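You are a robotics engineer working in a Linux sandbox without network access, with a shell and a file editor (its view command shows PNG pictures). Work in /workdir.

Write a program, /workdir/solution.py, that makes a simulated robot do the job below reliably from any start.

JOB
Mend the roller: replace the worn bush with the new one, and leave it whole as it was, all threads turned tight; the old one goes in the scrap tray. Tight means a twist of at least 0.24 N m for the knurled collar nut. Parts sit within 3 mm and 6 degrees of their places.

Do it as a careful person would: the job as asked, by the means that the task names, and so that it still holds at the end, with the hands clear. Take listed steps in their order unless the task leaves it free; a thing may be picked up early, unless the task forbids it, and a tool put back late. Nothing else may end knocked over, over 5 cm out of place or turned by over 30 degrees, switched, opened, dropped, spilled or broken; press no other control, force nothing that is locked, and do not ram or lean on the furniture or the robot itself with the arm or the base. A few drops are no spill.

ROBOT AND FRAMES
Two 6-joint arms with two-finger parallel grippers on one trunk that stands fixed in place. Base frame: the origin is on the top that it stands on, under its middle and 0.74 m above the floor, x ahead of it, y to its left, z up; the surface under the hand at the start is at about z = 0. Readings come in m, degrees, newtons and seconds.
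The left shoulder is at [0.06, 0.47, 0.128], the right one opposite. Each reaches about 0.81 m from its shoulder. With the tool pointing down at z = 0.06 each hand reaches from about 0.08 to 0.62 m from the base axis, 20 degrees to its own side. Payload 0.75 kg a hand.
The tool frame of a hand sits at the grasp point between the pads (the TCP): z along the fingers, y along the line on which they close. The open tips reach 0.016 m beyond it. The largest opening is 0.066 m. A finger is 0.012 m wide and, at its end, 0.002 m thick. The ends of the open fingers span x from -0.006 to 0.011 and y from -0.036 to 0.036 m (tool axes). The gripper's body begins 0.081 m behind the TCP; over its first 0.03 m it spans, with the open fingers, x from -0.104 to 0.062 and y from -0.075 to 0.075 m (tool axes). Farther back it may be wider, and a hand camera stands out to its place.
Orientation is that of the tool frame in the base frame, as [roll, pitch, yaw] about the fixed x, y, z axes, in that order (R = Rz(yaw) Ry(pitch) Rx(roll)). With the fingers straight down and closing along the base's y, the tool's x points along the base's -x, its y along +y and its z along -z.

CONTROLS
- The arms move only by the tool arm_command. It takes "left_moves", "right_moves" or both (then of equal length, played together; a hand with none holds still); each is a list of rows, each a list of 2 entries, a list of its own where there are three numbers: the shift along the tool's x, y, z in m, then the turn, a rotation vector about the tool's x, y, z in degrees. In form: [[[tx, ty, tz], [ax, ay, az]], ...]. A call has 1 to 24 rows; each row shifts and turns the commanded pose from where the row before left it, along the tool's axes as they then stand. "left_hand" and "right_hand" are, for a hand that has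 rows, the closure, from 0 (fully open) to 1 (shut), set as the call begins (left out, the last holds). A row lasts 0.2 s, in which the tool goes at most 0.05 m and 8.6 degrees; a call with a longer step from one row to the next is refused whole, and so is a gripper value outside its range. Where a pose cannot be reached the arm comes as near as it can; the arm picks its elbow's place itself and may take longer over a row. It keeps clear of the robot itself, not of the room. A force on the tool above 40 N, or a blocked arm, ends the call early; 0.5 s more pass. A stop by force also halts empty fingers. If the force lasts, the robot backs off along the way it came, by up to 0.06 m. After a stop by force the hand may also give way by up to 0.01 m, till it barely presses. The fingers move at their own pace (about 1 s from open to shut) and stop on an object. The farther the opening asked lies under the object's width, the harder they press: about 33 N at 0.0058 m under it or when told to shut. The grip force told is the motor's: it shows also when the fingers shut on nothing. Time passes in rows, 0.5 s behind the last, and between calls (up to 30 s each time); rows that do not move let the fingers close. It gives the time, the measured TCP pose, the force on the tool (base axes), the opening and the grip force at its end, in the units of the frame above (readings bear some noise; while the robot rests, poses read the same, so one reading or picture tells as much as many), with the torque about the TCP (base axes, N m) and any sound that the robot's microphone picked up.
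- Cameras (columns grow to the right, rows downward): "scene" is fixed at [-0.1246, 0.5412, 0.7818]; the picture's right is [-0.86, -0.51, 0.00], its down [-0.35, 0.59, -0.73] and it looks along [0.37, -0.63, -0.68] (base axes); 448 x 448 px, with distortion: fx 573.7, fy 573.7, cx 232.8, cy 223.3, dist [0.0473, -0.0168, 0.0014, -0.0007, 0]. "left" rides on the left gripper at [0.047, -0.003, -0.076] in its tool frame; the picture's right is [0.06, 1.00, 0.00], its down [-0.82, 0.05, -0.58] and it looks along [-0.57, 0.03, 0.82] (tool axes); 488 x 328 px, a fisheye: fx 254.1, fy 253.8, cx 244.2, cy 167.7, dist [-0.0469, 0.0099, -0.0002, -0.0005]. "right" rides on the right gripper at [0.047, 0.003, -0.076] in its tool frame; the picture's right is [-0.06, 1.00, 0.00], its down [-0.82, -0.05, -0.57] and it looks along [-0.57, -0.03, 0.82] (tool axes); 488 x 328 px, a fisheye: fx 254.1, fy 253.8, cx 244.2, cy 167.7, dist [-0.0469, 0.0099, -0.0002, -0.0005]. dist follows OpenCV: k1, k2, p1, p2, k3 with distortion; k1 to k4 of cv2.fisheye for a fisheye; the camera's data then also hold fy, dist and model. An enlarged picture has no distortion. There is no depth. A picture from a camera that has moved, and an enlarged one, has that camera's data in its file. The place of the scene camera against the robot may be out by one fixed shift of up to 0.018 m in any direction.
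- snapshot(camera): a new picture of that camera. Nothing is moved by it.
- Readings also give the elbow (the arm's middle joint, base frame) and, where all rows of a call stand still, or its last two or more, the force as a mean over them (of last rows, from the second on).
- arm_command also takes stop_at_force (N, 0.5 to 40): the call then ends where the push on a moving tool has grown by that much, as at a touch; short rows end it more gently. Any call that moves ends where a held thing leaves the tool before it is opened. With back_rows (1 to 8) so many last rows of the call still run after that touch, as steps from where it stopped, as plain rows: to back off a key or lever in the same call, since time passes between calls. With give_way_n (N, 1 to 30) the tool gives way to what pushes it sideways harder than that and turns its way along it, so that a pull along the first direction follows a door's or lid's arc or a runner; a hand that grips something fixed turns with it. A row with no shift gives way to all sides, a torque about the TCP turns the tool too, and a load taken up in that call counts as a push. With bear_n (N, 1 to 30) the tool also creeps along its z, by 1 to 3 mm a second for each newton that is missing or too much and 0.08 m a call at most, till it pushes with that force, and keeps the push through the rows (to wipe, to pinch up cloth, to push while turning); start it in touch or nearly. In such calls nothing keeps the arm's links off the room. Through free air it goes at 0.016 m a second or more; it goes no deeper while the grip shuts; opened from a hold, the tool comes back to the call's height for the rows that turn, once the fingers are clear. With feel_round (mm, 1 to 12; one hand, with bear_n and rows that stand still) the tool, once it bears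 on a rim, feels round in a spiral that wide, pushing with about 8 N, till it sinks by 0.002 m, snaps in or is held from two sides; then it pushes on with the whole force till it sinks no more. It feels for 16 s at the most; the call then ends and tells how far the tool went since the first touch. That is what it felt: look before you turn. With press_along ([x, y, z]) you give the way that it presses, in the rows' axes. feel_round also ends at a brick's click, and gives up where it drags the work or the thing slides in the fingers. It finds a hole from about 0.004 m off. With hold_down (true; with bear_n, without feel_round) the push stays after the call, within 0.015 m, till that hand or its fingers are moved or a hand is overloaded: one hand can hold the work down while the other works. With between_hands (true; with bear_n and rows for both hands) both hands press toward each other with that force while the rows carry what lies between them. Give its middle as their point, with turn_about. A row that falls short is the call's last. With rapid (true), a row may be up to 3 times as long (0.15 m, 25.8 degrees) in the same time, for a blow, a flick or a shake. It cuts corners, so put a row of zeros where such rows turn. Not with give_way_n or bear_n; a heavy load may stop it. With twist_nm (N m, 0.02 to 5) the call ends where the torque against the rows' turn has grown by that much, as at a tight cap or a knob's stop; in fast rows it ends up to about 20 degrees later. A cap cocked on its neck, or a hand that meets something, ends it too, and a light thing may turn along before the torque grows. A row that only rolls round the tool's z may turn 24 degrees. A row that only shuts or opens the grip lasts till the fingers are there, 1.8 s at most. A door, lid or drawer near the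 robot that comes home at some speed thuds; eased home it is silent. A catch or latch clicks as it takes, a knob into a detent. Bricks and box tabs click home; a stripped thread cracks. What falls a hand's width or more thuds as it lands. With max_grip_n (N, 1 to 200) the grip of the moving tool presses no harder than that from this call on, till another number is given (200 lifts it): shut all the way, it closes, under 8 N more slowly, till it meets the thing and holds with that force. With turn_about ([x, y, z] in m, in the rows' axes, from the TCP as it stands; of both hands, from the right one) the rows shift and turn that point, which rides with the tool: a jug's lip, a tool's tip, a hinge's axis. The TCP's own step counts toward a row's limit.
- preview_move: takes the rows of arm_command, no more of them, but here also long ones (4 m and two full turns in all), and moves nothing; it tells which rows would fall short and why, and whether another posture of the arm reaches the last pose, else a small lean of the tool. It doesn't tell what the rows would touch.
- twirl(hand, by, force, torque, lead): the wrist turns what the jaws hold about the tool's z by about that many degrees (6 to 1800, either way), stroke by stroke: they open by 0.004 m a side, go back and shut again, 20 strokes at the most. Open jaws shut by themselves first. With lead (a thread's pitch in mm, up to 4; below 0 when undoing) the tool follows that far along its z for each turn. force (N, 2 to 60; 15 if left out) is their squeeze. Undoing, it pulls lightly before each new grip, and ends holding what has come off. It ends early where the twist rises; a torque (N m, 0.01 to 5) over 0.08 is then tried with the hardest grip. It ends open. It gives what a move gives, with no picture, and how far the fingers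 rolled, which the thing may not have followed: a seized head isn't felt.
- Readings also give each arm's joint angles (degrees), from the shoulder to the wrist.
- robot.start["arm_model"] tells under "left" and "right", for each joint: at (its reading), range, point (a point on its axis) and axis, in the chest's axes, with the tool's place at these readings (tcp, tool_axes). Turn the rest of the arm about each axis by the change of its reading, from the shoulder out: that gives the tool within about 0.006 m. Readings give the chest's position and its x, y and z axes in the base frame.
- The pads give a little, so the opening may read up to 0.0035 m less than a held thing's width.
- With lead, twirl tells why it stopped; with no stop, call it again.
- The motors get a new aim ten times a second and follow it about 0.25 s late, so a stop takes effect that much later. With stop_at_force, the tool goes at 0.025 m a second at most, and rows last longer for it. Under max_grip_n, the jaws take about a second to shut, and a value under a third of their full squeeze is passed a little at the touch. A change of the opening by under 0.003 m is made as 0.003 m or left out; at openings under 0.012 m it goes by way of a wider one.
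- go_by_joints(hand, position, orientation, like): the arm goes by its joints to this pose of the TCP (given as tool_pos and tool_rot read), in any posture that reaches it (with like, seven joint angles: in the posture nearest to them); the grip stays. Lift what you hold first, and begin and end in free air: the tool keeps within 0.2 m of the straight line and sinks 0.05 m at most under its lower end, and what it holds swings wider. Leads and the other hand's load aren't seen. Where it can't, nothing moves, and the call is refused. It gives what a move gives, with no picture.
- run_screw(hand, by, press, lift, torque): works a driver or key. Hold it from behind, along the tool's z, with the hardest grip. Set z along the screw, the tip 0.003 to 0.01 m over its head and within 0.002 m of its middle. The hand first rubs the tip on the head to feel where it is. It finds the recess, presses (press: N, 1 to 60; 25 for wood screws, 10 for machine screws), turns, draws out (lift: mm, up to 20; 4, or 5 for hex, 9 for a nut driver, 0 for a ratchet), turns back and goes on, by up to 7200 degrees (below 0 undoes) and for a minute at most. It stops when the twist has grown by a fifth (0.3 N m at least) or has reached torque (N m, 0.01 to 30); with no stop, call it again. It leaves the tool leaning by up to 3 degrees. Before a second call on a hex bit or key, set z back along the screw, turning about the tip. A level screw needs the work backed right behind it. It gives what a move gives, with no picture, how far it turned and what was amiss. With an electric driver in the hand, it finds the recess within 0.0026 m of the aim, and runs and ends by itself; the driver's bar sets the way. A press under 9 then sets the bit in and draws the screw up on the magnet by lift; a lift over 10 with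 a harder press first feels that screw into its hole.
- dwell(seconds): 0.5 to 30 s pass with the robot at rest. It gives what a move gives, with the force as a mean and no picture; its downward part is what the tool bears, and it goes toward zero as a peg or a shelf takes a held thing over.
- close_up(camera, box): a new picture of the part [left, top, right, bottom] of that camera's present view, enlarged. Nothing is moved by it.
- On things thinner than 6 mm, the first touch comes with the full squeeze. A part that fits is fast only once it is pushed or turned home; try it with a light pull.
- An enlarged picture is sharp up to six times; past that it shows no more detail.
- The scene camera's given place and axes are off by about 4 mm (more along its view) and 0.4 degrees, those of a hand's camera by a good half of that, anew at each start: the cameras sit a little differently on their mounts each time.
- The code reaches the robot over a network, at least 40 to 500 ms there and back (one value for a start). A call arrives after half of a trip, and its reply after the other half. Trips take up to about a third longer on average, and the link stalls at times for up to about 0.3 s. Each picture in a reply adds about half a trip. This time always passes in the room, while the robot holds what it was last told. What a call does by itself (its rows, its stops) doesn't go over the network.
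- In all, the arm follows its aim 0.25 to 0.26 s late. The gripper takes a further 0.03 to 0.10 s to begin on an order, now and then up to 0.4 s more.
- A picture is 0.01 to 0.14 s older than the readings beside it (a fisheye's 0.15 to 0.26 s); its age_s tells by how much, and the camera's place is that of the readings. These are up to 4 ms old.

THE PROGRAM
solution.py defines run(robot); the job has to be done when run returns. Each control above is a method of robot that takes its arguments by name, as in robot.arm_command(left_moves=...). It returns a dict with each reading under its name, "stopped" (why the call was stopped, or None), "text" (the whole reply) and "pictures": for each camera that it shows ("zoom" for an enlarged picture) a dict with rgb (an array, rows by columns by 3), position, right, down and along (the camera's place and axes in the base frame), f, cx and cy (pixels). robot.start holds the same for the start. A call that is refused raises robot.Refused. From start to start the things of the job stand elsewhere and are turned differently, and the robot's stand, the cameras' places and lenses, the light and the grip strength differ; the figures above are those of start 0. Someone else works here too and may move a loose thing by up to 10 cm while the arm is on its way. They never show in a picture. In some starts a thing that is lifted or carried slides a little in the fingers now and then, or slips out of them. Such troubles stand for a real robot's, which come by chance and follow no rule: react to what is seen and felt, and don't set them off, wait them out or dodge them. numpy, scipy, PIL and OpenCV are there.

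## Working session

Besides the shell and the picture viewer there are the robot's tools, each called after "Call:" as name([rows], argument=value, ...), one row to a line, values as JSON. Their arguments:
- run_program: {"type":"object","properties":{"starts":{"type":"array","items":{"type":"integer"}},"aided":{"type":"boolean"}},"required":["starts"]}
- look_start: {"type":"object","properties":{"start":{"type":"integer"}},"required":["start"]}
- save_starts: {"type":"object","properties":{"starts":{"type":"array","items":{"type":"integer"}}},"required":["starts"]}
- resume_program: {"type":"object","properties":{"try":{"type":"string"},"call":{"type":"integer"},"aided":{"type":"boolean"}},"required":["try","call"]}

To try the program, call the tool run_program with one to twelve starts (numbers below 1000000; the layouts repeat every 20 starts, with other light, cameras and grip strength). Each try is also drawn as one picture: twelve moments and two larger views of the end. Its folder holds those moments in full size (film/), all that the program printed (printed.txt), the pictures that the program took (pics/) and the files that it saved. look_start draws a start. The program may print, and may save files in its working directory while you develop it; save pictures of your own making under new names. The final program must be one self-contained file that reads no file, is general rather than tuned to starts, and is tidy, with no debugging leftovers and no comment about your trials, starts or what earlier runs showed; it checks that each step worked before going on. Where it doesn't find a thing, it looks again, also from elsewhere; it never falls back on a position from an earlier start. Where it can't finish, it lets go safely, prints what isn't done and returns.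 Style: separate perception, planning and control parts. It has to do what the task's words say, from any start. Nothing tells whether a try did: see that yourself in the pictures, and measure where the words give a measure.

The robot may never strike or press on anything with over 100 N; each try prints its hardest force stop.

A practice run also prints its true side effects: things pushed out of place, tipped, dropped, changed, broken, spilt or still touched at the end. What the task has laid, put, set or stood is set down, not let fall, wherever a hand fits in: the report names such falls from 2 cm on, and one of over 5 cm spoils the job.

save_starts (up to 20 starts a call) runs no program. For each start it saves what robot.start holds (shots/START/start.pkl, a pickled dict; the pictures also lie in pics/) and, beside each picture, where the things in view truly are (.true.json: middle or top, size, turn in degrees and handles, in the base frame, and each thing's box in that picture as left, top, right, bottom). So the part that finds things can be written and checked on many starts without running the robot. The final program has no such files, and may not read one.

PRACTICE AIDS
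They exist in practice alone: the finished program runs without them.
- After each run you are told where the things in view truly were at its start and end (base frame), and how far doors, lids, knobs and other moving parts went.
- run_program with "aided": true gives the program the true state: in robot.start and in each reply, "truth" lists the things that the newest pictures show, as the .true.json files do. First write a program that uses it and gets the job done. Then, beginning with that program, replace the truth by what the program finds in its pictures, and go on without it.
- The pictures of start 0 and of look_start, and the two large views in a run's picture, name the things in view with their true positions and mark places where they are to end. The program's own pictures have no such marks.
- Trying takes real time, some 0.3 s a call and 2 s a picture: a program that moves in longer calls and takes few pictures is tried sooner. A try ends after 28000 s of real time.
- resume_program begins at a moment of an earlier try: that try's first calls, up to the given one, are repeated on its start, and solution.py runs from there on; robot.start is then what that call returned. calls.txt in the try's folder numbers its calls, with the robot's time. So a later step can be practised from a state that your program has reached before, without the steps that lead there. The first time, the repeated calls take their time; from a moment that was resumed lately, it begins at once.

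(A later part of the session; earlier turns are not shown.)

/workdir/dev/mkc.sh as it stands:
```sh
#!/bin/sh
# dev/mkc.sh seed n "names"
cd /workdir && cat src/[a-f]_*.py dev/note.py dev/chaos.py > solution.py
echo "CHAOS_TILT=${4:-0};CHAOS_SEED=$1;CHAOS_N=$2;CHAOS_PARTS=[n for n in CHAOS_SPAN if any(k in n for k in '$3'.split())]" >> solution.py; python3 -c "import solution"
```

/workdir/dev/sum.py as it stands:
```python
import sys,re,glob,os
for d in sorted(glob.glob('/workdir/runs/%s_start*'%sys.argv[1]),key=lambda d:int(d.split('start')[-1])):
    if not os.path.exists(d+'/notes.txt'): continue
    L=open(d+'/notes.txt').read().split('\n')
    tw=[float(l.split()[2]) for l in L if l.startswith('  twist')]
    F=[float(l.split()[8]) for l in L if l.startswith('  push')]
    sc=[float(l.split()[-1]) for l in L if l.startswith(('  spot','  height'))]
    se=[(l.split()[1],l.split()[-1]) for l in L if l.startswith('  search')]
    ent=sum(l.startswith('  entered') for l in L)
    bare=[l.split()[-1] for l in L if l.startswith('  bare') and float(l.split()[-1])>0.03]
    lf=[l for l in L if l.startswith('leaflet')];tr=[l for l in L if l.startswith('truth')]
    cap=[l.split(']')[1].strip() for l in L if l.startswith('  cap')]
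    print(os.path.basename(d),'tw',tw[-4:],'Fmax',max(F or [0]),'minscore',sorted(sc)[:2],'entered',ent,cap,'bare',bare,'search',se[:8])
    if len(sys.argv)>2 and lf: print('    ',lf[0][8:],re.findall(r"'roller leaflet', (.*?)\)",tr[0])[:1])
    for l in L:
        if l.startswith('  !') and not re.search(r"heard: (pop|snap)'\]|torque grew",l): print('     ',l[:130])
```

Call:
run_program(starts=[116,117,118,119,120,121,122,123,124,125,126,127], aided=true)

```text
start 116: the program ran to its end; ended at 1128 s after 524 calls; force stops 0; side effects: none; picture: runs/033_start116/film.png
truly, at the start (base frame, m): new bush middle [0.068, -0.096, 0.022], turned -116.0 degrees; steel sleeve middle [0.09, 0.1, 0.058], turned -90.0 degrees; thrust collar middle [0.09, 0.1, 0.084], turned -90.0 degrees; knurled collar nut middle [0.09, 0.1, 0.097], turned -90.0 degrees; grease nipple cap middle [0.09, 0.1, 0.113], turned -90.0 degrees; scrap tray top [0.11, -0.25, 0.004], turned -93.0 degrees; roller leaflet middle [0.319, 0.134, 0.133], turned -84.0 degrees; scrap tray middle [0.11, -0.25, 0.018], turned -93.0 degrees
truly, at the end (base frame, m): steel sleeve middle [0.09, 0.1, 0.058], turned -86.0 degrees; thrust collar middle [0.09, 0.1, 0.084], turned -75.0 degrees; knurled collar nut middle [0.09, 0.1, 0.097], turned 107.0 degrees; grease nipple cap middle [0.09, 0.1, 0.113], turned -89.0 degrees; worn bush middle [0.11, -0.245, 0.026], turned -89.0 degrees; scrap tray top [0.11, -0.25, 0.004], turned -93.0 degrees; roller leaflet middle [0.319, 0.134, 0.133], turned -84.0 degrees; scrap tray middle [0.11, -0.25, 0.018], turned -93.0 degrees
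The roller is mended and the worn bush is in the scrap tray.
cpu 65 pics 89

start 117: the program ran to its end; ended at 1045 s after 566 calls; force stops 0; side effects: none; picture: runs/033_start117/film.png
truly, at the start (base frame, m): new bush middle [0.214, -0.021, 0.022], turned -89.0 degrees; steel sleeve middle [0.29, 0.1, 0.058], turned -90.0 degrees; thrust collar middle [0.29, 0.1, 0.084], turned -90.0 degrees; knurled collar nut middle [0.29, 0.1, 0.097], turned -90.0 degrees; grease nipple cap middle [0.29, 0.1, 0.113], turned -90.0 degrees; scrap tray top [0.332, -0.136, 0.004], turned 87.0 degrees; scrap tray middle [0.332, -0.136, 0.018], turned 87.0 degrees; roller leaflet middle [0.558, 0.173, 0.133], turned -92.0 degrees
truly, at the end (base frame, m): steel sleeve middle [0.29, 0.099, 0.058], turned -87.0 degrees; thrust collar middle [0.29, 0.099, 0.084], turned -90.0 degrees; knurled collar nut middle [0.29, 0.1, 0.097], turned 100.0 degrees; grease nipple cap middle [0.29, 0.1, 0.113], turned -90.0 degrees; worn bush middle [0.332, -0.135, 0.026], turned -96.0 degrees; scrap tray top [0.332, -0.136, 0.004], turned 87.0 degrees; scrap tray middle [0.332, -0.136, 0.018], turned 87.0 degrees
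Trouble: the new bush slipped from the left hand.
SLIP new bush near [221.7 -15.8  61.7] truth [([0.215, -0.013, 0.022], 0)]
The roller is mended and the worn bush is in the scrap tray.
cpu 87 pics 93

start 118: the program ran to its end; ended at 1002 s after 516 calls; force stops 0; side effects: none; picture: runs/033_start118/film.png
truly, at the start (base frame, m): new bush middle [0.149, -0.069, 0.022], turned 134.0 degrees; steel sleeve middle [0.29, 0.05, 0.058], turned -90.0 degrees; thrust collar middle [0.29, 0.05, 0.084], turned -90.0 degrees; knurled collar nut middle [0.29, 0.05, 0.097], turned -90.0 degrees; grease nipple cap middle [0.29, 0.05, 0.113], turned -90.0 degrees; scrap tray top [0.31, -0.3, 0.004], turned -93.0 degrees; roller leaflet middle [0.523, 0.15, 0.133], turned -77.0 degrees; scrap tray middle [0.31, -0.3, 0.018], turned -93.0 degrees
truly, at the end (base frame, m): steel sleeve middle [0.291, 0.05, 0.058], turned -89.0 degrees; thrust collar middle [0.29, 0.049, 0.084], turned -90.0 degrees; knurled collar nut middle [0.29, 0.05, 0.097], turned 110.0 degrees; grease nipple cap middle [0.29, 0.05, 0.113], turned -91.0 degrees; worn bush middle [0.313, -0.299, 0.026], turned -91.0 degrees; scrap tray top [0.31, -0.3, 0.004], turned -93.0 degrees; scrap tray middle [0.31, -0.3, 0.018], turned -93.0 degrees
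Trouble: the fingers missed the grease nipple cap.
The roller is mended and the worn bush is in the scrap tray.
cpu 83 pics 90

start 119: the program ran to its end; ended at 928 s after 501 calls; force stops 0; side effects: none; picture: runs/033_start119/film.png
truly, at the start (base frame, m): new bush middle [0.153, 0.033, 0.022], turned -174.0 degrees; steel sleeve middle [0.19, 0.15, 0.058], turned -90.0 degrees; thrust collar middle [0.19, 0.15, 0.084], turned -90.0 degrees; knurled collar nut middle [0.19, 0.15, 0.097], turned -90.0 degrees; grease nipple cap middle [0.19, 0.15, 0.113], turned -90.0 degrees; scrap tray top [0.21, -0.2, 0.004], turned -93.0 degrees; roller leaflet middle [0.429, 0.09, 0.133], turned -98.0 degrees; scrap tray middle [0.21, -0.2, 0.018], turned -93.0 degrees
truly, at the end (base frame, m): steel sleeve middle [0.19, 0.149, 0.058], turned -87.0 degrees; thrust collar middle [0.19, 0.149, 0.084], turned -90.0 degrees; knurled collar nut middle [0.19, 0.15, 0.097], turned -119.0 degrees; grease nipple cap middle [0.19, 0.15, 0.113], turned -91.0 degrees; worn bush middle [0.211, -0.2, 0.026], turned -91.0 degrees; scrap tray top [0.21, -0.2, 0.004], turned -93.0 degrees; scrap tray middle [0.21, -0.2, 0.018], turned -93.0 degrees
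The roller is mended and the worn bush is in the scrap tray.
cpu 63 pics 84

start 120: the program ran to its end; ended at 971 s after 478 calls; force stops 0; side effects: none; picture: runs/033_start120/film.png
truly, at the start (base frame, m): new bush middle [0.161, 0.047, 0.022], turned -64.0 degrees; steel sleeve middle [0.29, 0.15, 0.058], turned -90.0 degrees; thrust collar middle [0.29, 0.15, 0.084], turned -90.0 degrees; knurled collar nut middle [0.29, 0.15, 0.097], turned -90.0 degrees; grease nipple cap middle [0.29, 0.15, 0.113], turned -90.0 degrees; scrap tray top [0.31, -0.2, 0.004], turned -93.0 degrees; roller leaflet middle [0.515, 0.05, 0.133], turned -90.0 degrees; scrap tray middle [0.31, -0.2, 0.018], turned -93.0 degrees
truly, at the end (base frame, m): steel sleeve middle [0.29, 0.15, 0.058], turned -86.0 degrees; thrust collar middle [0.29, 0.15, 0.084], turned -90.0 degrees; knurled collar nut middle [0.29, 0.15, 0.097], turned 103.0 degrees; grease nipple cap middle [0.29, 0.15, 0.113], turned -89.0 degrees; worn bush middle [0.313, -0.199, 0.026], turned -90.0 degrees; scrap tray top [0.31, -0.2, 0.004], turned -93.0 degrees; scrap tray middle [0.31, -0.2, 0.018], turned -93.0 degrees
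The roller is mended and the worn bush is in the scrap tray.
cpu 59 pics 85

start 121: the program ran to its end; ended at 964 s after 539 calls; force stops 0; side effects: none; picture: runs/033_start121/film.png
truly, at the start (base frame, m): new bush middle [0.175, -0.054, 0.022], turned 128.0 degrees; steel sleeve middle [0.09, 0.15, 0.058], turned -90.0 degrees; thrust collar middle [0.09, 0.15, 0.084], turned -90.0 degrees; knurled collar nut middle [0.09, 0.15, 0.097], turned -90.0 degrees; grease nipple cap middle [0.09, 0.15, 0.113], turned -90.0 degrees; scrap tray top [0.11, -0.2, 0.004], turned -93.0 degrees; roller leaflet middle [0.366, 0.134, 0.133], turned -92.0 degrees
truly, at the end (base frame, m): steel sleeve middle [0.09, 0.15, 0.058], turned -84.0 degrees; thrust collar middle [0.089, 0.149, 0.084], turned -90.0 degrees; knurled collar nut middle [0.09, 0.15, 0.097], turned 116.0 degrees; grease nipple cap middle [0.09, 0.15, 0.113], turned -90.0 degrees; worn bush middle [0.111, -0.199, 0.026], turned -90.0 degrees; scrap tray top [0.11, -0.2, 0.004], turned -93.0 degrees; roller leaflet middle [0.366, 0.134, 0.133], turned -92.0 degrees; scrap tray middle [0.11, -0.2, 0.018], turned -93.0 degrees
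Trouble: the thrust collar slipped from the left hand.
SLIP thrust collar near [102.3 154.9 117.3] truth [([0.09, 0.15, 0.084], 0)]
The roller is mended and the worn bush is in the scrap tray.
cpu 61 pics 88

start 122: the program ran to its end; ended at 898 s after 490 calls; force stops 0; side effects: none; picture: runs/033_start122/film.png
truly, at the start (base frame, m): new bush middle [0.143, 0.058, 0.022], turned -60.0 degrees; steel sleeve middle [0.09, 0.15, 0.058], turned -90.0 degrees; thrust collar middle [0.09, 0.15, 0.084], turned -90.0 degrees; knurled collar nut middle [0.09, 0.15, 0.097], turned -90.0 degrees; grease nipple cap middle [0.09, 0.15, 0.113], turned -90.0 degrees; scrap tray top [0.11, -0.2, 0.004], turned -93.0 degrees; roller leaflet middle [0.351, 0.188, 0.133], turned -90.0 degrees
truly, at the end (base frame, m): steel sleeve middle [0.09, 0.15, 0.058], turned -90.0 degrees; thrust collar middle [0.09, 0.15, 0.084], turned -90.0 degrees; knurled collar nut middle [0.09, 0.15, 0.097], turned 103.0 degrees; grease nipple cap middle [0.09, 0.15, 0.113], turned -90.0 degrees; worn bush middle [0.111, -0.2, 0.026], turned -88.0 degrees; scrap tray top [0.11, -0.2, 0.004], turned -93.0 degrees; roller leaflet middle [0.351, 0.188, 0.133], turned -90.0 degrees; scrap tray middle [0.11, -0.2, 0.018], turned -93.0 degrees
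The roller is mended and the worn bush is in the scrap tray.
cpu 60 pics 85

start 123: the program ran to its end; ended at 1209 s after 532 calls; force stops 0; side effects: none; picture: runs/033_start123/film.png
truly, at the start (base frame, m): new bush middle [0.321, -0.043, 0.022], turned 41.0 degrees; steel sleeve middle [0.24, 0.1, 0.058], turned -90.0 degrees; thrust collar middle [0.24, 0.1, 0.084], turned -90.0 degrees; knurled collar nut middle [0.24, 0.1, 0.097], turned -90.0 degrees; grease nipple cap middle [0.24, 0.1, 0.113], turned -90.0 degrees; scrap tray top [0.222, -0.172, 0.004], turned 178.0 degrees; roller leaflet middle [0.508, 0.067, 0.133], turned -91.0 degrees; scrap tray middle [0.222, -0.172, 0.018], turned 178.0 degrees
truly, at the end (base frame, m): steel sleeve middle [0.241, 0.1, 0.058], turned -89.0 degrees; thrust collar middle [0.24, 0.099, 0.084], turned -90.0 degrees; knurled collar nut middle [0.24, 0.1, 0.097], turned 133.0 degrees; grease nipple cap middle [0.24, 0.1, 0.113], turned -90.0 degrees; worn bush middle [0.205, -0.17, 0.026], turned -92.0 degrees; scrap tray top [0.222, -0.172, 0.004], turned 178.0 degrees; scrap tray middle [0.222, -0.172, 0.018], turned 178.0 degrees
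The roller is mended and the worn bush is in the scrap tray.
cpu 66 pics 89

start 124: the program ran to its end; ended at 934 s after 475 calls; force stops 0; side effects: none; picture: runs/033_start124/film.png
truly, at the start (base frame, m): new bush middle [0.207, 0.016, 0.022], turned -170.0 degrees; steel sleeve middle [0.19, 0.15, 0.058], turned -90.0 degrees; thrust collar middle [0.19, 0.15, 0.084], turned -90.0 degrees; knurled collar nut middle [0.19, 0.15, 0.097], turned -90.0 degrees; grease nipple cap middle [0.19, 0.15, 0.113], turned -90.0 degrees; scrap tray top [0.21, -0.2, 0.004], turned -93.0 degrees; roller leaflet middle [0.423, 0.083, 0.133], turned -100.0 degrees; scrap tray middle [0.21, -0.2, 0.018], turned -93.0 degrees
truly, at the end (base frame, m): new bush middle [0.19, 0.15, 0.056], turned -168.0 degrees; steel sleeve middle [0.19, 0.151, 0.058], turned -88.0 degrees; thrust collar middle [0.191, 0.15, 0.084], turned -90.0 degrees; knurled collar nut middle [0.19, 0.15, 0.097], turned 119.0 degrees; grease nipple cap middle [0.19, 0.15, 0.113], turned -91.0 degrees; worn bush middle [0.211, -0.199, 0.026], turned -91.0 degrees; scrap tray top [0.21, -0.2, 0.004], turned -93.0 degrees; scrap tray middle [0.21, -0.2, 0.018], turned -93.0 degrees; roller leaflet middle [0.423, 0.083, 0.133], turned -100.0 degrees
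The roller is mended and the worn bush is in the scrap tray.
cpu 59 pics 85

start 125: the program ran to its end; ended at 940 s after 496 calls; force stops 0; side effects: none; picture: runs/033_start125/film.png
truly, at the start (base frame, m): new bush middle [0.141, 0.07, 0.022], turned 142.0 degrees; steel sleeve middle [0.29, 0.15, 0.058], turned -90.0 degrees; thrust collar middle [0.29, 0.15, 0.084], turned -90.0 degrees; knurled collar nut middle [0.29, 0.15, 0.097], turned -90.0 degrees; grease nipple cap middle [0.29, 0.15, 0.113], turned -90.0 degrees; scrap tray top [0.31, -0.2, 0.004], turned -93.0 degrees; roller leaflet middle [0.526, 0.053, 0.133], turned -90.0 degrees; scrap tray middle [0.31, -0.2, 0.018], turned -93.0 degrees
truly, at the end (base frame, m): steel sleeve middle [0.29, 0.15, 0.058], turned -89.0 degrees; thrust collar middle [0.29, 0.149, 0.084], turned -90.0 degrees; knurled collar nut middle [0.29, 0.15, 0.097], turned 101.0 degrees; grease nipple cap middle [0.29, 0.15, 0.113], turned -90.0 degrees; worn bush middle [0.313, -0.2, 0.026], turned -93.0 degrees; scrap tray top [0.31, -0.2, 0.004], turned -93.0 degrees; scrap tray middle [0.31, -0.2, 0.018], turned -93.0 degrees
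The roller is mended and the worn bush is in the scrap tray.
cpu 61 pics 86

start 126: the program ran to its end; ended at 1115 s after 602 calls; force stops 0; side effects: none; picture: runs/033_start126/film.png
truly, at the start (base frame, m): new bush middle [0.253, -0.179, 0.022], turned -76.0 degrees; steel sleeve middle [0.29, 0.05, 0.058], turned -90.0 degrees; thrust collar middle [0.29, 0.05, 0.084], turned -90.0 degrees; knurled collar nut middle [0.29, 0.05, 0.097], turned -90.0 degrees; grease nipple cap middle [0.29, 0.05, 0.113], turned -90.0 degrees; scrap tray top [0.31, -0.3, 0.004], turned -93.0 degrees; scrap tray middle [0.31, -0.3, 0.018], turned -93.0 degrees; roller leaflet middle [0.513, 0.032, 0.133], turned -101.0 degrees
truly, at the end (base frame, m): steel sleeve middle [0.29, 0.049, 0.058], turned -87.0 degrees; thrust collar middle [0.29, 0.049, 0.084], turned -90.0 degrees; knurled collar nut middle [0.29, 0.05, 0.097], turned 98.0 degrees; grease nipple cap middle [0.29, 0.05, 0.113], turned -89.0 degrees; worn bush middle [0.31, -0.3, 0.026], turned -91.0 degrees; scrap tray top [0.31, -0.3, 0.004], turned -93.0 degrees; scrap tray middle [0.31, -0.3, 0.018], turned -93.0 degrees
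Trouble: the collar nut slipped from the left hand.
SLIP collar nut near [312.9  55.9 113.7] truth [([0.29, 0.05, 0.097], 0)]
The roller is mended and the worn bush is in the scrap tray.
cpu 65 pics 92

start 127: the program ran to its end; ended at 1084 s after 541 calls; force stops 0; side effects: none; picture: runs/033_start127/film.png
truly, at the start (base frame, m): new bush middle [0.073, -0.077, 0.022], turned -123.0 degrees; steel sleeve middle [0.24, 0.05, 0.058], turned -90.0 degrees; thrust collar middle [0.24, 0.05, 0.084], turned -90.0 degrees; knurled collar nut middle [0.24, 0.05, 0.097], turned -90.0 degrees; grease nipple cap middle [0.24, 0.05, 0.113], turned -90.0 degrees; scrap tray top [0.303, -0.175, 0.004], turned -71.0 degrees; scrap tray middle [0.303, -0.175, 0.018], turned -71.0 degrees; roller leaflet middle [0.47, 0.176, 0.133], turned -94.0 degrees
truly, at the end (base frame, m): steel sleeve middle [0.24, 0.049, 0.058], turned -82.0 degrees; thrust collar middle [0.24, 0.049, 0.084], turned -90.0 degrees; knurled collar nut middle [0.24, 0.05, 0.097], turned 133.0 degrees; grease nipple cap middle [0.24, 0.05, 0.113], turned -91.0 degrees; worn bush middle [0.304, -0.176, 0.026], turned -92.0 degrees; scrap tray top [0.303, -0.175, 0.004], turned -71.0 degrees; scrap tray middle [0.303, -0.175, 0.018], turned -71.0 degrees; roller leaflet middle [0.47, 0.176, 0.133], turned -94.0 degrees
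Trouble: the steel sleeve slipped from the left hand.
SLIP steel sleeve near [241.   48.9 110.7] truth [([0.24, 0.05, 0.058], 0)]
The roller is mended and the worn bush is in the scrap tray.
cpu 64 pics 90
```

```bash
cd /workdir; python3 dev/sum.py 033; grep -v "^  push" runs/033_start118/notes.txt | grep -B8 -A14 "TROUBLE" | cut -c1-160
```

```text
033_start116 tw [0.37, 0.4, 0.44, 0.53] Fmax 15.0 minscore [0.59, 0.59] entered 7 ['snap'] bare [] search []
        ! 309 arm_command ['the left tool went since the first touch: [-0.0005, 0.001, -0.0115]', 'stopped in row 3 (left hand): it sank
033_start117 tw [0.39, 0.46, 0.44, 0.56] Fmax 14.0 minscore [0.13, 0.56] entered 8 ['snap'] bare [] search []
        ! 270 arm_command ['stopped in row 9 (left hand): the held thing left the tool; the commanded pose is now the measured one']
        ! 340 arm_command ['the left tool went since the first touch: [0.0081, 0.0059, 0.0002]']
        ! 349 arm_command ['the left tool went since the first touch: [0.0003, 0.0002, -0.0403]', 'stopped in row 3 (left hand): it sank
033_start118 tw [0.27, 0.35, 0.38, 0.46] Fmax 16.2 minscore [0.14, 0.58] entered 7 ['snap'] bare [] search []
        ! 293 arm_command ['the left tool went since the first touch: [-0.0009, 0.0013, -0.0407]', 'stopped in row 3 (left hand): it san
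033_start119 tw [0.37, 0.42, 0.45, 0.53] Fmax 15.2 minscore [0.56, 0.57] entered 7 ['snap'] bare [] search []
        ! 284 arm_command ['the left tool went since the first touch: [-0.0001, 0.0023, -0.0307]', 'stopped in row 3 (left hand): it san
033_start120 tw [0.41, 0.45, 0.45, 0.5] Fmax 15.5 minscore [0.58, 0.58] entered 7 ['snap'] bare [] search []
        ! 281 arm_command ['the left tool went since the first touch: [-0.0009, -0.0004, -0.0057]', 'stopped in row 3 (left hand): it sa
033_start121 tw [0.39, 0.45, 0.45, 0.57] Fmax 15.4 minscore [0.55, 0.56] entered 7 ['snap'] bare [] search []
        ! 151 arm_command ['stopped in row 9 (left hand): the held thing left the tool; the commanded pose is now the measured one']
        ! 325 arm_command ['the left tool went since the first touch: [-0.0011, 0.001, -0.008]', 'stopped in row 3 (left hand): it sank 
033_start122 tw [0.28, 0.3, 0.41, 0.49] Fmax 20.3 minscore [0.58, 0.58] entered 7 ['snap'] bare [] search []
        ! 283 arm_command ['the left tool went since the first touch: [0.0, 0.0018, -0.0404]', 'stopped in row 3 (left hand): it sank an
033_start123 tw [0.29, 0.34, 0.41, 0.49] Fmax 21.4 minscore [0.55, 0.55] entered 7 ['snap'] bare [] search []
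        ! 323 arm_command ['the left tool went since the first touch: [0.0008, 0.0015, -0.0407]', 'stopped in row 3 (left hand): it sank
033_start124 tw [0.36, 0.41, 0.45, 0.5] Fmax 16.5 minscore [0.55, 0.56] entered 7 ['snap'] bare [] search []
        ! 280 arm_command ['the left tool went since the first touch: [-0.0011, 0.0002, -0.0008]']
033_start125 tw [0.27, 0.37, 0.41, 0.48] Fmax 17.8 minscore [0.06, 0.59] entered 7 ['snap'] bare [] search [('worn', '0.86')]
        ! 292 arm_command ['the left tool went since the first touch: [-0.0015, 0.0003, -0.0402]', 'stopped in row 3 (left hand): it san
033_start126 tw [0.35, 0.46, 0.15, 0.47] Fmax 14.7 minscore [0.56, 0.57] entered 7 ['snap'] bare [] search []
        ! 339 arm_command ['the left tool went since the first touch: [0.0005, 0.0016, -0.0399]', 'stopped in row 3 (left hand): it sank
033_start127 tw [0.19, 0.26, 0.3, 0.51] Fmax 13.3 minscore [0.59, 0.61] entered 9 ['snap'] bare [] search []
        ! 167 arm_command ['stopped in row 16 (left hand): the held thing left the tool; the commanded pose is now the measured one']
        ! 307 arm_command ['the left tool went since the first touch: [-0.0089, -0.001, -0.001]']
        ! 316 arm_command ['the left tool went since the first touch: [0.0022, 0.0012, 0.0]']
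        ! 325 arm_command ['the left tool went since the first touch: [0.0002, 0.0011, -0.0404]', 'stopped in row 3 (left hand): it sank
  twist -87.0 0.35 0
  twist -89.2 0.38 3
  twist -91.3 0.46 0
  look 80 left t 872.0 fix [ 0.1 -0.5  0.5] 0.9 155 at [ -0.4   0.5 147.3] -145
  height collar nut [290.3  51.   90. ] 0.66
pick_up left grease nipple cap call 459
  look 81 left t 884.5 fix [-0.  -0.5 -0.1] 0.84 92 at [-147.7   88.    75.1] 0
  spot grease nipple cap [139.6 139.9  -0.1] 0.88
TROUBLE the fingers missed the grease nipple cap
recover  call 471
find grease nipple cap call 477
  look 82 left t 915.6 fix [-0.   0.2  0.1] 0.95 144 at [ -0.    0.9 151.2] 0
  height grease nipple cap [290.3  51.  110. ] 0.14
  look 83 left t 919.3 fix [-1.  -0.3  1.1] 0.9 133 at [-149.7   88.7  170.9] 0
  guess grease nipple cap [140. 230.   8.] 1.28
  look 84 left t 928.1 fix [-0.3 -0.1 -0.1] 0.95 152 at [-121.5  125.5  110.3] 28
  look 85 left t 933.8 fix [-0.2  0.5  0.1] 0.88 77 at [-208.2  161.1  108.5] -72
  examined grease nipple cap [141. 231.   7.] tilt 0 dir 0 0.81 truth [([0.141, 0.229, 0.008], 0, -91.0)]
pick_up left grease nipple cap call 485
  look 86 left t 951.1 fix [ 0.1 -0.6 -0.4] 0.89 86 at [-146.4  179.5   72.7] 0
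  spot grease nipple cap [140.9 230.1  -0.9] 0.89
put_on grease nipple cap call 493
  held grease nipple cap [ 3.3  0.1 18.1] [-0.1 -0. ] 0.6 0.017
```

```bash
cd /workdir; grep -v "^  push" runs/033_start126/notes.txt | grep -B9 -A16 "TROUBLE" | cut -c1-140;  grep -v "^  push" runs/033_start127/notes.txt | sed -n '/put_on steel/,/pick_up/p' | cut -c1-200;  grep -v "^  push" runs/033_start117/notes.txt | sed -n '/put_on steel/,/pick_up/p' | cut -c1-200
```

```text
  twist -97.9 0.44 0
  twist -100.8 0.44 -1
  twist -104.6 0.11 0
  twist -106.9 0.1 0
  twist -109.1 0.17 0
  twist -111.2 0.24 -1
  twist -114.1 0.21 0
  twist -115.8 0.35 0
  twist -117.9 0.46 -2
TROUBLE the collar nut slipped from the left hand
recover  call 546
SLIP collar nut near [312.9  55.9 113.7] truth [([0.29, 0.05, 0.097], 0)]
find collar nut call 553
  look 84 left t 1038.3 fix [-0.  -0.1  0. ] 0.85 143 at [ -0.4   0.5 159. ] 0
  height collar nut [303.6  55.7  89.5] 0.7
screw_on call 556
  look 85 left t 1041.4 fix [0.  0.  0.1] 0.79 159 at [  0.1   0.7 149.4] 25
  look 86 left t 1045.9 fix [-0.2  1.   0.3] 0.74 129 at [ -0.1   1.6 110.8] 25
  height collar nut [303.6  55.7  89.5] 0.59
  ! 566 arm_command ['stopped in row 2 (left hand): the torque grew by the amount asked; the commanded pose is now the measured one']
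  twist 84.9 0.15 0
  twist 83.6 0.47 1
  look 87 left t 1061.0 fix [ 0.1 -0.7 -0.2] 0.77 154 at [  2.    0.3 146.3] 26
  height collar nut [303.6  55.7  90. ] 0.67
pick_up left grease nipple cap call 572
  look 88 left t 1068.6 fix [-0.4  0.2  0.1] 0.81 81 at [-153.9   95.8   76.3] 0
put_on steel sleeve call 294
  held steel sleeve [ 0.1 -0.  29.6] [ 0.2 -0. ] 0.79 0.0478
  look 59 left t 603.5 fix [-0.  -0.1  0.1] 0.86 108 at [  1.4  -1.2 162.6] 45
  held steel sleeve [ 0.1 -0.  29.5] [ 0.3 -0.1] 0.79 0.0478
  look 60 left t 608.6 fix [ 0.3 -0.1 -0. ] 0.85 116 at [  0.6  -0.4 112.8] 45
  ! 307 arm_command ['the left tool went since the first touch: [-0.0089, -0.001, -0.001]']
  entered [-8.2 -2.9  6.4] [-1.  -0.6  0. ] [-0.5 -2.   0.4]
  held steel sleeve [-2.1 -0.1 28.9] [5.8 0.2] 0.76 0.0476
  look 61 left t 631.1 fix [-0.1  0.1  0. ] 0.79 109 at [ -2.3   2.8 110.3] 45
  ! 316 arm_command ['the left tool went since the first touch: [0.0022, 0.0012, 0.0]']
  entered [ 3.8 -1.1  7.4] [-1.4 -0.4 -1.6] [-1.1 -0.2  3.1]
  held steel sleeve [-2.3 -0.1 28.8] [6.2 0.2] 0.75 0.0476
  look 62 left t 661.7 fix [ 0.1 -0.4  0.1] 0.87 132 at [  2.7   4.  108.6] 45
  ! 325 arm_command ['the left tool went since the first touch: [0.0002, 0.0011, -0.0404]', 'stopped in row 3 (left hand): it sank and bears again, or is held from two sides; the commanded pose is now
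  entered [  0.7  -0.5 -32.7] [-0.  -0.   0.1] [-0.6  1.5  3.8]
  seat [ 0.7 -0.4  0.2] [-0.3 -0.   0.1] [ 1.   2.3 12.1]
  look 63 left t 692.2 fix [-0.1  0.2 -0. ] 0.82 173 at [  1.9   0.4 147.2] 45
  height steel sleeve [241.1  48.1  38.5] 0.71
pick_up left thrust collar call 330
put_on steel sleeve call 323
  held steel sleeve [-0.   0.  29.7] [-0.3  0.2] 0.78 0.0481
  look 63 left t 620.4 fix [-0.4  1.1 -0.1] 0.84 106 at [ -2.    0.6 164.6] 45
  held steel sleeve [-0.2 -0.  29.8] [-0.2  0.2] 0.81 0.0481
  look 64 left t 631.5 fix [ 0.6 -0.5  0.3] 0.89 116 at [  0.6  -0.8 111.1] 45
  ! 340 arm_command ['the left tool went since the first touch: [0.0081, 0.0059, 0.0002]']
  entered [8.8 4.7 8.2] [-1.6 -0.9  0.1] [-0.7  2.5 13.4]
  held steel sleeve [ 0.6  0.1 29.4] [-2.9 -0.1] 0.81 0.0478
  look 65 left t 656.1 fix [ 0.4  0.3 -0. ] 0.84 111 at [  2.5   1.7 107.8] 45
  ! 349 arm_command ['the left tool went since the first touch: [0.0003, 0.0002, -0.0403]', 'stopped in row 3 (left hand): it sank and bears again, or is held from two sides; the commanded pose is now
  entered [  0.    0.5 -32.9] [-0.1 -0.1  0.2] [-0.7  1.2 -3.2]
  seat [-0.   0.4 -0. ] [-0.  -0.1  0.1] [-3.   4.2  7.6]
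  look 66 left t 677.2 fix [ 0.  -0.3  0. ] 0.79 154 at [  0.7  -0.3 148.9] 45
  height steel sleeve [297.6 105.8  37.5] 0.56
pick_up left thrust collar call 353
```

```bash
cd /workdir; cp -r src dev/src_v5; dev/mkc.sh 7 2 "cap nut collar sleeve bush" 1; tail -1 solution.py
```

```text
CHAOS_TILT=1;CHAOS_SEED=7;CHAOS_N=2;CHAOS_PARTS=[n for n in CHAOS_SPAN if any(k in n for k in 'cap nut collar sleeve bush'.split())]
```

Call:
run_program(starts=[128,129,130,131,132,133,134,135], aided=true)

```text
start 128: the program ran to its end; ended at 1082 s after 292 calls; force stops 0; side effects: none; picture: runs/034_start128/film.png
truly, at the start (base frame, m): new bush middle [0.285, 0.043, 0.022], turned -103.0 degrees; steel sleeve middle [0.29, 0.15, 0.058], turned -90.0 degrees; thrust collar middle [0.29, 0.15, 0.084], turned -90.0 degrees; knurled collar nut middle [0.29, 0.15, 0.097], turned -90.0 degrees; grease nipple cap middle [0.29, 0.15, 0.113], turned -90.0 degrees; scrap tray top [0.31, -0.2, 0.004], turned -93.0 degrees; roller leaflet middle [0.525, 0.242, 0.133], turned -92.0 degrees; scrap tray middle [0.31, -0.2, 0.018], turned -93.0 degrees
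truly, at the end (base frame, m): new bush middle [0.285, 0.043, 0.022], turned -103.0 degrees; steel sleeve middle [0.29, 0.15, 0.058], turned -90.0 degrees; thrust collar middle [0.29, 0.15, 0.084], turned -90.0 degrees; knurled collar nut middle [0.29, 0.15, 0.097], turned -90.0 degrees; grease nipple cap middle [0.269, 0.194, 0.042], turned -76.0 degrees; scrap tray top [0.31, -0.2, 0.004], turned -93.0 degrees; scrap tray middle [0.31, -0.2, 0.018], turned -93.0 degrees; roller leaflet middle [0.525, 0.242, 0.133], turned -92.0 degrees
chaos {'thrust collar': 3, 'new bush': 0}
Trouble: the grease nipple cap is not where it should be on the pin.
Trouble: the grease nipple cap is nowhere in sight.
Trouble: the grease nipple cap is nowhere in sight.
Trouble: the grease nipple cap is nowhere in sight.
Trouble: the grease nipple cap is nowhere in sight.
Stopped: the grease nipple cap is nowhere in sight.
Not done: scrapping the worn bush, fitting the new bush, fitting the steel sleeve, fitting the thrust collar, fitting the collar nut, fitting the grease nipple cap.
cpu 489 pics 112

start 129: the program ran to its end; ended at 1396 s after 613 calls; force stops 0; side effects: none; picture: runs/034_start129/film.png
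truly, at the start (base frame, m): new bush middle [0.22, 0.006, 0.022], turned 33.0 degrees; steel sleeve middle [0.19, 0.15, 0.058], turned -90.0 degrees; thrust collar middle [0.19, 0.15, 0.084], turned -90.0 degrees; knurled collar nut middle [0.19, 0.15, 0.097], turned -90.0 degrees; grease nipple cap middle [0.19, 0.15, 0.113], turned -90.0 degrees; scrap tray top [0.21, -0.2, 0.004], turned -93.0 degrees; roller leaflet middle [0.421, 0.244, 0.133], turned -86.0 degrees; scrap tray middle [0.21, -0.2, 0.018], turned -93.0 degrees
truly, at the end (base frame, m): steel sleeve middle [0.191, 0.149, 0.058], turned 148.0 degrees; thrust collar middle [0.19, 0.149, 0.084], turned -90.0 degrees; knurled collar nut middle [0.19, 0.15, 0.097], turned 133.0 degrees; grease nipple cap middle [0.19, 0.15, 0.113], turned -126.0 degrees; worn bush middle [0.211, -0.2, 0.026], turned -91.0 degrees; scrap tray top [0.21, -0.2, 0.004], turned -93.0 degrees; roller leaflet middle [0.421, 0.244, 0.133], turned -86.0 degrees; scrap tray middle [0.21, -0.2, 0.018], turned -93.0 degrees
chaos {'grease nipple cap': 0, 'steel sleeve': 2}
Trouble: the grease nipple cap slipped from the left hand.
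SLIP grease nipple cap near [133.4 136.1 168. ] truth [([-0.098, 0.124, 0.008], 180)]
Trouble: the steel sleeve slipped from the left hand.
SLIP steel sleeve near [ 45.2 141.  168.6] truth [([0.063, 0.055, 0.025], 90)]
The roller is mended and the worn bush is in the scrap tray.
cpu 136 pics 105

start 130: the program ran to its end; ended at 1288 s after 644 calls; force stops 1, the hardest at 42 N; side effects: none; picture: runs/034_start130/film.png
truly, at the start (base frame, m): new bush middle [0.278, -0.052, 0.022], turned -94.0 degrees; steel sleeve middle [0.24, 0.1, 0.058], turned -90.0 degrees; thrust collar middle [0.24, 0.1, 0.084], turned -90.0 degrees; knurled collar nut middle [0.24, 0.1, 0.097], turned -90.0 degrees; grease nipple cap middle [0.24, 0.1, 0.113], turned -90.0 degrees; scrap tray top [0.26, -0.25, 0.004], turned -93.0 degrees; roller leaflet middle [0.478, 0.095, 0.133], turned -90.0 degrees; scrap tray middle [0.26, -0.25, 0.018], turned -93.0 degrees
truly, at the end (base frame, m): steel sleeve middle [0.24, 0.1, 0.058], turned -55.0 degrees; thrust collar middle [0.24, 0.1, 0.084], turned -90.0 degrees; knurled collar nut middle [0.24, 0.1, 0.097], turned -161.0 degrees; grease nipple cap middle [0.24, 0.1, 0.113], turned -67.0 degrees; worn bush middle [0.261, -0.25, 0.026], turned -91.0 degrees; scrap tray top [0.26, -0.25, 0.004], turned -93.0 degrees; scrap tray middle [0.26, -0.25, 0.018], turned -93.0 degrees
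chaos {'thrust collar': 4, 'collar nut': 2}
Trouble: the steel sleeve slipped from the left hand.
SLIP steel sleeve near [243.8 101.3  94. ] truth [([0.24, 0.1, 0.058], 0)]
Trouble: the collar nut slipped from the left hand.
SLIP collar nut near [139.6 208.  167.9] truth [([0.125, 0.15, 0.011], 17)]
Trouble: the left arm was stopped on its way.
The roller is mended and the worn bush is in the scrap tray.
cpu 136 pics 106

start 131: the program ran to its end; ended at 1113 s after 556 calls; force stops 0; side effects: none; picture: runs/034_start131/film.png
truly, at the start (base frame, m): new bush middle [0.194, -0.011, 0.022], turned -125.0 degrees; steel sleeve middle [0.29, 0.15, 0.058], turned -90.0 degrees; thrust collar middle [0.29, 0.15, 0.084], turned -90.0 degrees; knurled collar nut middle [0.29, 0.15, 0.097], turned -90.0 degrees; grease nipple cap middle [0.29, 0.15, 0.113], turned -90.0 degrees; scrap tray top [0.31, -0.2, 0.004], turned -93.0 degrees; scrap tray middle [0.31, -0.2, 0.018], turned -93.0 degrees; roller leaflet middle [0.56, 0.204, 0.133], turned -90.0 degrees
truly, at the end (base frame, m): steel sleeve middle [0.291, 0.15, 0.058], turned -110.0 degrees; thrust collar middle [0.29, 0.149, 0.084], turned -90.0 degrees; knurled collar nut middle [0.29, 0.15, 0.097], turned 104.0 degrees; grease nipple cap middle [0.29, 0.15, 0.113], turned -90.0 degrees; worn bush middle [0.312, -0.201, 0.026], turned -87.0 degrees; scrap tray top [0.31, -0.2, 0.004], turned -93.0 degrees; scrap tray middle [0.31, -0.2, 0.018], turned -93.0 degrees; roller leaflet middle [0.56, 0.204, 0.133], turned -90.0 degrees
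chaos {'grease nipple cap': 4, 'steel sleeve': 0}
Trouble: the steel sleeve slipped from the left hand.
SLIP steel sleeve near [274.5 168.9 165.5] truth [([0.111, 0.166, 0.025], 90)]
The roller is mended and the worn bush is in the scrap tray.
cpu 98 pics 95

start 132: the program ran to its end; ended at 1345 s after 381 calls; force stops 0; side effects: br cap on the floor; picture: runs/034_start132/film.png
truly, at the start (base frame, m): new bush middle [0.337, 0.008, 0.022], turned -159.0 degrees; steel sleeve middle [0.24, 0.1, 0.058], turned -90.0 degrees; thrust collar middle [0.24, 0.1, 0.084], turned -90.0 degrees; knurled collar nut middle [0.24, 0.1, 0.097], turned -90.0 degrees; grease nipple cap middle [0.24, 0.1, 0.113], turned -90.0 degrees; scrap tray top [0.286, -0.137, 0.004], turned 15.0 degrees; scrap tray middle [0.286, -0.137, 0.018], turned 15.0 degrees; roller leaflet middle [0.522, 0.224, 0.133], turned -90.0 degrees
truly, at the end (base frame, m): new bush middle [0.337, 0.008, 0.022], turned -159.0 degrees; steel sleeve middle [0.24, 0.1, 0.058], turned -90.0 degrees; thrust collar middle [0.24, 0.1, 0.084], turned -90.0 degrees; knurled collar nut middle [0.24, 0.1, 0.097], turned -90.0 degrees; grease nipple cap middle [-0.443, 0.171, -0.731], turned -92.0 degrees; scrap tray top [0.286, -0.137, 0.004], turned 15.0 degrees; roller leaflet middle [0.522, 0.224, 0.133], turned -90.0 degrees; scrap tray middle [0.286, -0.137, 0.018], turned 15.0 degrees
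chaos {'thrust collar': 0, 'grease nipple cap': 0}
Trouble: the grease nipple cap slipped from the left hand.
SLIP grease nipple cap near [207.9 123.5 179.4] truth [([-0.443, 0.171, -0.731], 87)]
Trouble: the grease nipple cap is nowhere in sight.
Trouble: the grease nipple cap is nowhere in sight.
Trouble: the grease nipple cap is nowhere in sight.
Trouble: the grease nipple cap is nowhere in sight.
Stopped: the grease nipple cap is nowhere in sight.
Not done: scrapping the worn bush, fitting the new bush, fitting the steel sleeve, fitting the thrust collar, fitting the collar nut, fitting the grease nipple cap.
cpu 497 pics 115

start 133: the program ran to its end; ended at 1414 s after 603 calls; force stops 0; side effects: none; picture: runs/034_start133/film.png
truly, at the start (base frame, m): new bush middle [0.315, -0.039, 0.022], turned -32.0 degrees; steel sleeve middle [0.24, 0.1, 0.058], turned -90.0 degrees; thrust collar middle [0.24, 0.1, 0.084], turned -90.0 degrees; knurled collar nut middle [0.24, 0.1, 0.097], turned -90.0 degrees; grease nipple cap middle [0.24, 0.1, 0.113], turned -90.0 degrees; worn bush middle [0.24, 0.1, 0.056], turned -90.0 degrees; scrap tray top [0.258, -0.17, 0.004], turned 120.0 degrees; scrap tray middle [0.258, -0.17, 0.018], turned 120.0 degrees; roller leaflet middle [0.498, 0.017, 0.133], turned -90.0 degrees
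truly, at the end (base frame, m): steel sleeve middle [0.24, 0.1, 0.058], turned -5.0 degrees; thrust collar middle [0.24, 0.099, 0.084], turned -90.0 degrees; knurled collar nut middle [0.24, 0.1, 0.097], turned 108.0 degrees; grease nipple cap middle [0.24, 0.1, 0.113], turned -90.0 degrees; worn bush middle [0.262, -0.174, 0.021], turned -89.0 degrees; scrap tray top [0.258, -0.17, 0.004], turned 120.0 degrees; scrap tray middle [0.258, -0.17, 0.018], turned 120.0 degrees
chaos {'steel sleeve': 0, 'worn bush': 1}
Trouble: the steel sleeve slipped from the left hand.
SLIP steel sleeve near [231.  166.2 177.5] truth [([-0.119, 0.205, 0.025], 90)]
Trouble: the worn bush slipped from the left hand.
SLIP worn bush near [227.   23.3 135.2] truth [([0.208, -0.001, 0.017], 98)]
The roller is mended and the worn bush is in the scrap tray.
cpu 127 pics 99

start 134: the program ran to its end; ended at 1387 s after 626 calls; force stops 0; side effects: none; picture: runs/034_start134/film.png
truly, at the start (base frame, m): new bush middle [0.195, -0.072, 0.022], turned -51.0 degrees; steel sleeve middle [0.14, 0.1, 0.058], turned -90.0 degrees; thrust collar middle [0.14, 0.1, 0.084], turned -90.0 degrees; knurled collar nut middle [0.14, 0.1, 0.097], turned -90.0 degrees; grease nipple cap middle [0.14, 0.1, 0.113], turned -90.0 degrees; scrap tray top [0.16, -0.25, 0.004], turned -93.0 degrees; roller leaflet middle [0.366, 0.005, 0.133], turned -94.0 degrees; scrap tray middle [0.16, -0.25, 0.018], turned -93.0 degrees
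truly, at the end (base frame, m): steel sleeve middle [0.14, 0.099, 0.058], turned -88.0 degrees; thrust collar middle [0.14, 0.1, 0.084], turned -90.0 degrees; knurled collar nut middle [0.14, 0.1, 0.097], turned -174.0 degrees; grease nipple cap middle [0.14, 0.1, 0.113], turned -89.0 degrees; worn bush middle [0.16, -0.244, 0.026], turned -90.0 degrees; scrap tray top [0.16, -0.25, 0.004], turned -93.0 degrees; scrap tray middle [0.16, -0.25, 0.018], turned -93.0 degrees
chaos {'collar nut': 2, 'thrust collar': 3}
Trouble: the collar nut slipped from the left hand.
SLIP collar nut near [ 50.  184.8 166.4] truth [([0.081, 0.142, 0.042], 180)]
The roller is mended and the worn bush is in the scrap tray.
cpu 149 pics 108

start 135: the program ran to its end; ended at 942 s after 269 calls; force stops 0; side effects: br cap on the floor; picture: runs/034_start135/film.png
truly, at the start (base frame, m): new bush middle [0.357, -0.065, 0.022], turned 174.0 degrees; steel sleeve middle [0.29, 0.1, 0.058], turned -90.0 degrees; thrust collar middle [0.29, 0.1, 0.084], turned -90.0 degrees; knurled collar nut middle [0.29, 0.1, 0.097], turned -90.0 degrees; grease nipple cap middle [0.29, 0.1, 0.113], turned -90.0 degrees; scrap tray top [0.31, -0.25, 0.004], turned -93.0 degrees; roller leaflet middle [0.544, 0.098, 0.133], turned -98.0 degrees; scrap tray middle [0.31, -0.25, 0.018], turned -93.0 degrees
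truly, at the end (base frame, m): new bush middle [0.357, -0.065, 0.022], turned 174.0 degrees; steel sleeve middle [0.29, 0.1, 0.058], turned -90.0 degrees; thrust collar middle [0.29, 0.1, 0.084], turned -90.0 degrees; knurled collar nut middle [0.29, 0.1, 0.097], turned -90.0 degrees; scrap tray top [0.31, -0.25, 0.004], turned -93.0 degrees; scrap tray middle [0.31, -0.25, 0.018], turned -93.0 degrees
chaos {'collar nut': 3, 'grease nipple cap': 0}
Trouble: the grease nipple cap slipped from the left hand.
SLIP grease nipple cap near [243.9 141.2 171.5] truth [([-0.003, 0.198, -0.731], 90)]
Trouble: the grease nipple cap is nowhere in sight.
Trouble: the grease nipple cap is nowhere in sight.
Trouble: the grease nipple cap is nowhere in sight.
Trouble: the grease nipple cap is nowhere in sight.
Stopped: the grease nipple cap is nowhere in sight.
Not done: scrapping the worn bush, fitting the new bush, fitting the steel sleeve, fitting the thrust collar, fitting the collar nut, fitting the grease nipple cap.
cpu 381 pics 99
```

```bash
cd /workdir; grep -v "^  push" runs/034_start128/notes.txt | head -42 | cut -c1-200; head -30 runs/034_start128/calls.txt | cut -c1-200 | tail -16
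```

```text
roller 0.41 0.43 109
  look 0 left t 15.9 fix [-0.5  0.5  1.3] 0.8 188 at [ 43.5 -39.9 302.3] -45
  look 1 left t 21.8 fix [-2.8  0.5 -0.9] 0.93 135 at [  1.3 -39.5 237.2] 60
  look 2 left t 26.1 fix [ 1.1 -0.6  0.7] 0.71 122 at [ -0.4 -40.7 220.5] 0
  look 3 left t 31.6 fix [ 1.   0.1 -0.5] 0.69 140 at [ 59.4 -39.1 191. ] -90
leaflet (array([430., 250.,   0.]), -3) 1.05
tray (array([ 306.3, -200.6,    0. ]), 88) 1.21
bush (array([285.1,  42.4,  -0.1]), 0) 0.74
take_off grease nipple cap call 13
  look 4 left t 41.1 fix [ 0.1 -0.6 -0.4] 0.77 119 at [ -4.1   0.6 149.1] 0
  look 5 left t 46.9 fix [ 0.4 -0.5 -0. ] 0.75 83 at [ -3.9   0.8 124.6] 0
TROUBLE the grease nipple cap is not where it should be on the pin
recover  call 21
find grease nipple cap call 27
  look 6 left t 64.3 fix [ 0.1 -0.1  0. ] 0.81 128 at [ -1.6  -0.1 158. ] 0
  height grease nipple cap [290.3 260.3 116.5] 0.08
  look 7 left t 66.8 fix [ 0.  -0.1 -0. ] 0.82 138 at [  1.1  -0.  170. ] 0
  guess grease nipple cap [335.  55.   8.] 1.19
  look 8 left t 76.1 fix [-0.5 -0.  -1.8] 0.9 53 at [-84.9 244.6 100.8] 43
  look 9 left t 81.8 fix [-1.2 -0.9  0.7] 0.92 48 at [  4.8 239.5 106.4] -57
  examined grease nipple cap [301.  86.  24.] tilt 90 dir 88 0.03 truth [([0.29, 0.15, 0.113], 0, -90.0)]
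  ! 36 arm_command ['heard: pop, thud']
  look 10 left t 103.9 fix [-0.6  0.4 -0.5] 0.85 111 at [  1.5  -1.8 168.4] 93
  look 11 left t 117.7 fix [-0.5 -0.2 -0.4] 0.69 128 at [  1.6   0.2 169.4] -111
  look 12 left t 138.9 fix [0.  0.3 0.6] 0.6 79 at [ -7.7 -69.  201.6] 0
  look 13 left t 146.1 fix [ 0.1  0.8 -0.1] 0.58 127 at [-11.   97.3 196.2] 0
  guess grease nipple cap [265.5 188.4  81.9] 0.52
  look 14 left t 154.9 fix [0.7 0.2 0.1] 0.75 151 at [ 65.3  29.8 182. ] 46
  look 15 left t 160.4 fix [ 0.7  0.1 -0.3] 0.74 128 at [ 72.2 106.7 182.4] -54
  examined grease nipple cap [257.5 193.4  79. ] tilt 180 dir 0 0.11 truth [([0.269, 0.194, 0.042], 0, -76.0)]
  look 16 left t 176.6 fix [-0.6  0.4  0.7] 0.84 125 at [140.4  -5.6 201.5] 0
  look 17 left t 183.3 fix [-0.4  0.   0.2] 0.68 120 at [138.3 100.4 198.9] 0
  look 18 left t 192.5 fix [-0.  -0.8  0.5] 0.46 69 at [ -6.6 246.7 198.6] 0
  guess grease nipple cap [264.5 160.3  81.9] 0.53
  look 19 left t 202.4 fix [0.9 0.7 0.1] 0.77 160 at [ 63.3  54.5 183.3] 43
  look 20 left t 208.2 fix [ 0.5  0.1 -0.4] 0.76 113 at [ 76.1 130.8 180.9] -57
  examined grease nipple cap [258.5 189.3  78. ] tilt 180 dir -9 0.12 truth [([0.269, 0.194, 0.042], 0, -76.0)]
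  look 21 left t 225.1 fix [-0.5  0.4 -0.1] 0.64 88 at [290.   -4.7 199.7] 0
  look 22 left t 234.2 fix [-0.2 -1.4  0.4] 0.78 95 at [140.4 264.4 197.2] 0
  look 23 left t 240.8 fix [-0.6 -0.   0.3] 0.72 141 at [291.5  99.8 197.3] 0
  look 24 right t 256.0 fix [ 6.6 -3.  -1.2] 0.83 69 at [ 10.5 340.2 292.7] 44
  look 25 right t 261.9 fix [-7.5  1.8  0.6] 0.73 86 at [181.7 238.2 238.1] -60
15 41.2 s snapshot
16 43.2 s arm_command
17 45.3 s arm_command
18 46.9 s arm_command
19 47.1 s snapshot
20 48.8 s arm_command
21 49.7 s arm_command
22 50.7 s arm_command
23 53.0 s arm_command
24 54.3 s arm_command
25 58.2 s arm_command
26 59.1 s arm_command
27 60.7 s arm_command
28 64.3 s arm_command
29 64.4 s snapshot
30 66.8 s arm_command
```

```bash
cd /workdir/dev; cat g1.py; python3 g1.py 034_start128 5 6 7 8 9 10
```

```text
from ff import *
run=sys.argv[1];LOG,_=pickle.load(open('/workdir/runs/%s/log.pkl'%run,'rb'))
N={p.name:p for p in AS_FOUND+[NEW_BUSH]}
ims=[]
for k in map(int,sys.argv[2:]):
    l=LOG[k];v=v_of(l);s=2;im=bgr(v,s)
    b=bench_of(l)
    e=roller_edges((inv(b.roller)@v.camera)[:3,3],b.stack_solids());dots(im,v.project(apply(b.roller,e.points)),s,(255,0,255),.6)
    if l['part']:
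        p=N[l['part']];T=l['tool']@l['held'];dots(im,v.project(apply(T,part_edges(p,(inv(T)@v.camera)[:3,3]).points)),s,(0,255,0),.6)
    for p,T in list(b.stack.items())[-1:]:
        dots(im,v.project(apply(T,part_edges(p,(inv(T)@v.camera)[:3,3]).points)),s,(255,255,0),.6)
    cv2.putText(im,str(k),(10,30),0,1,(255,255,255),2)
    ims.append(im)
while len(ims)%2: ims.append(ims[0]*0)
cv2.imwrite('a.png',np.vstack([np.hstack(ims[i:i+2]) for i in range(0,len(ims),2)]))
```

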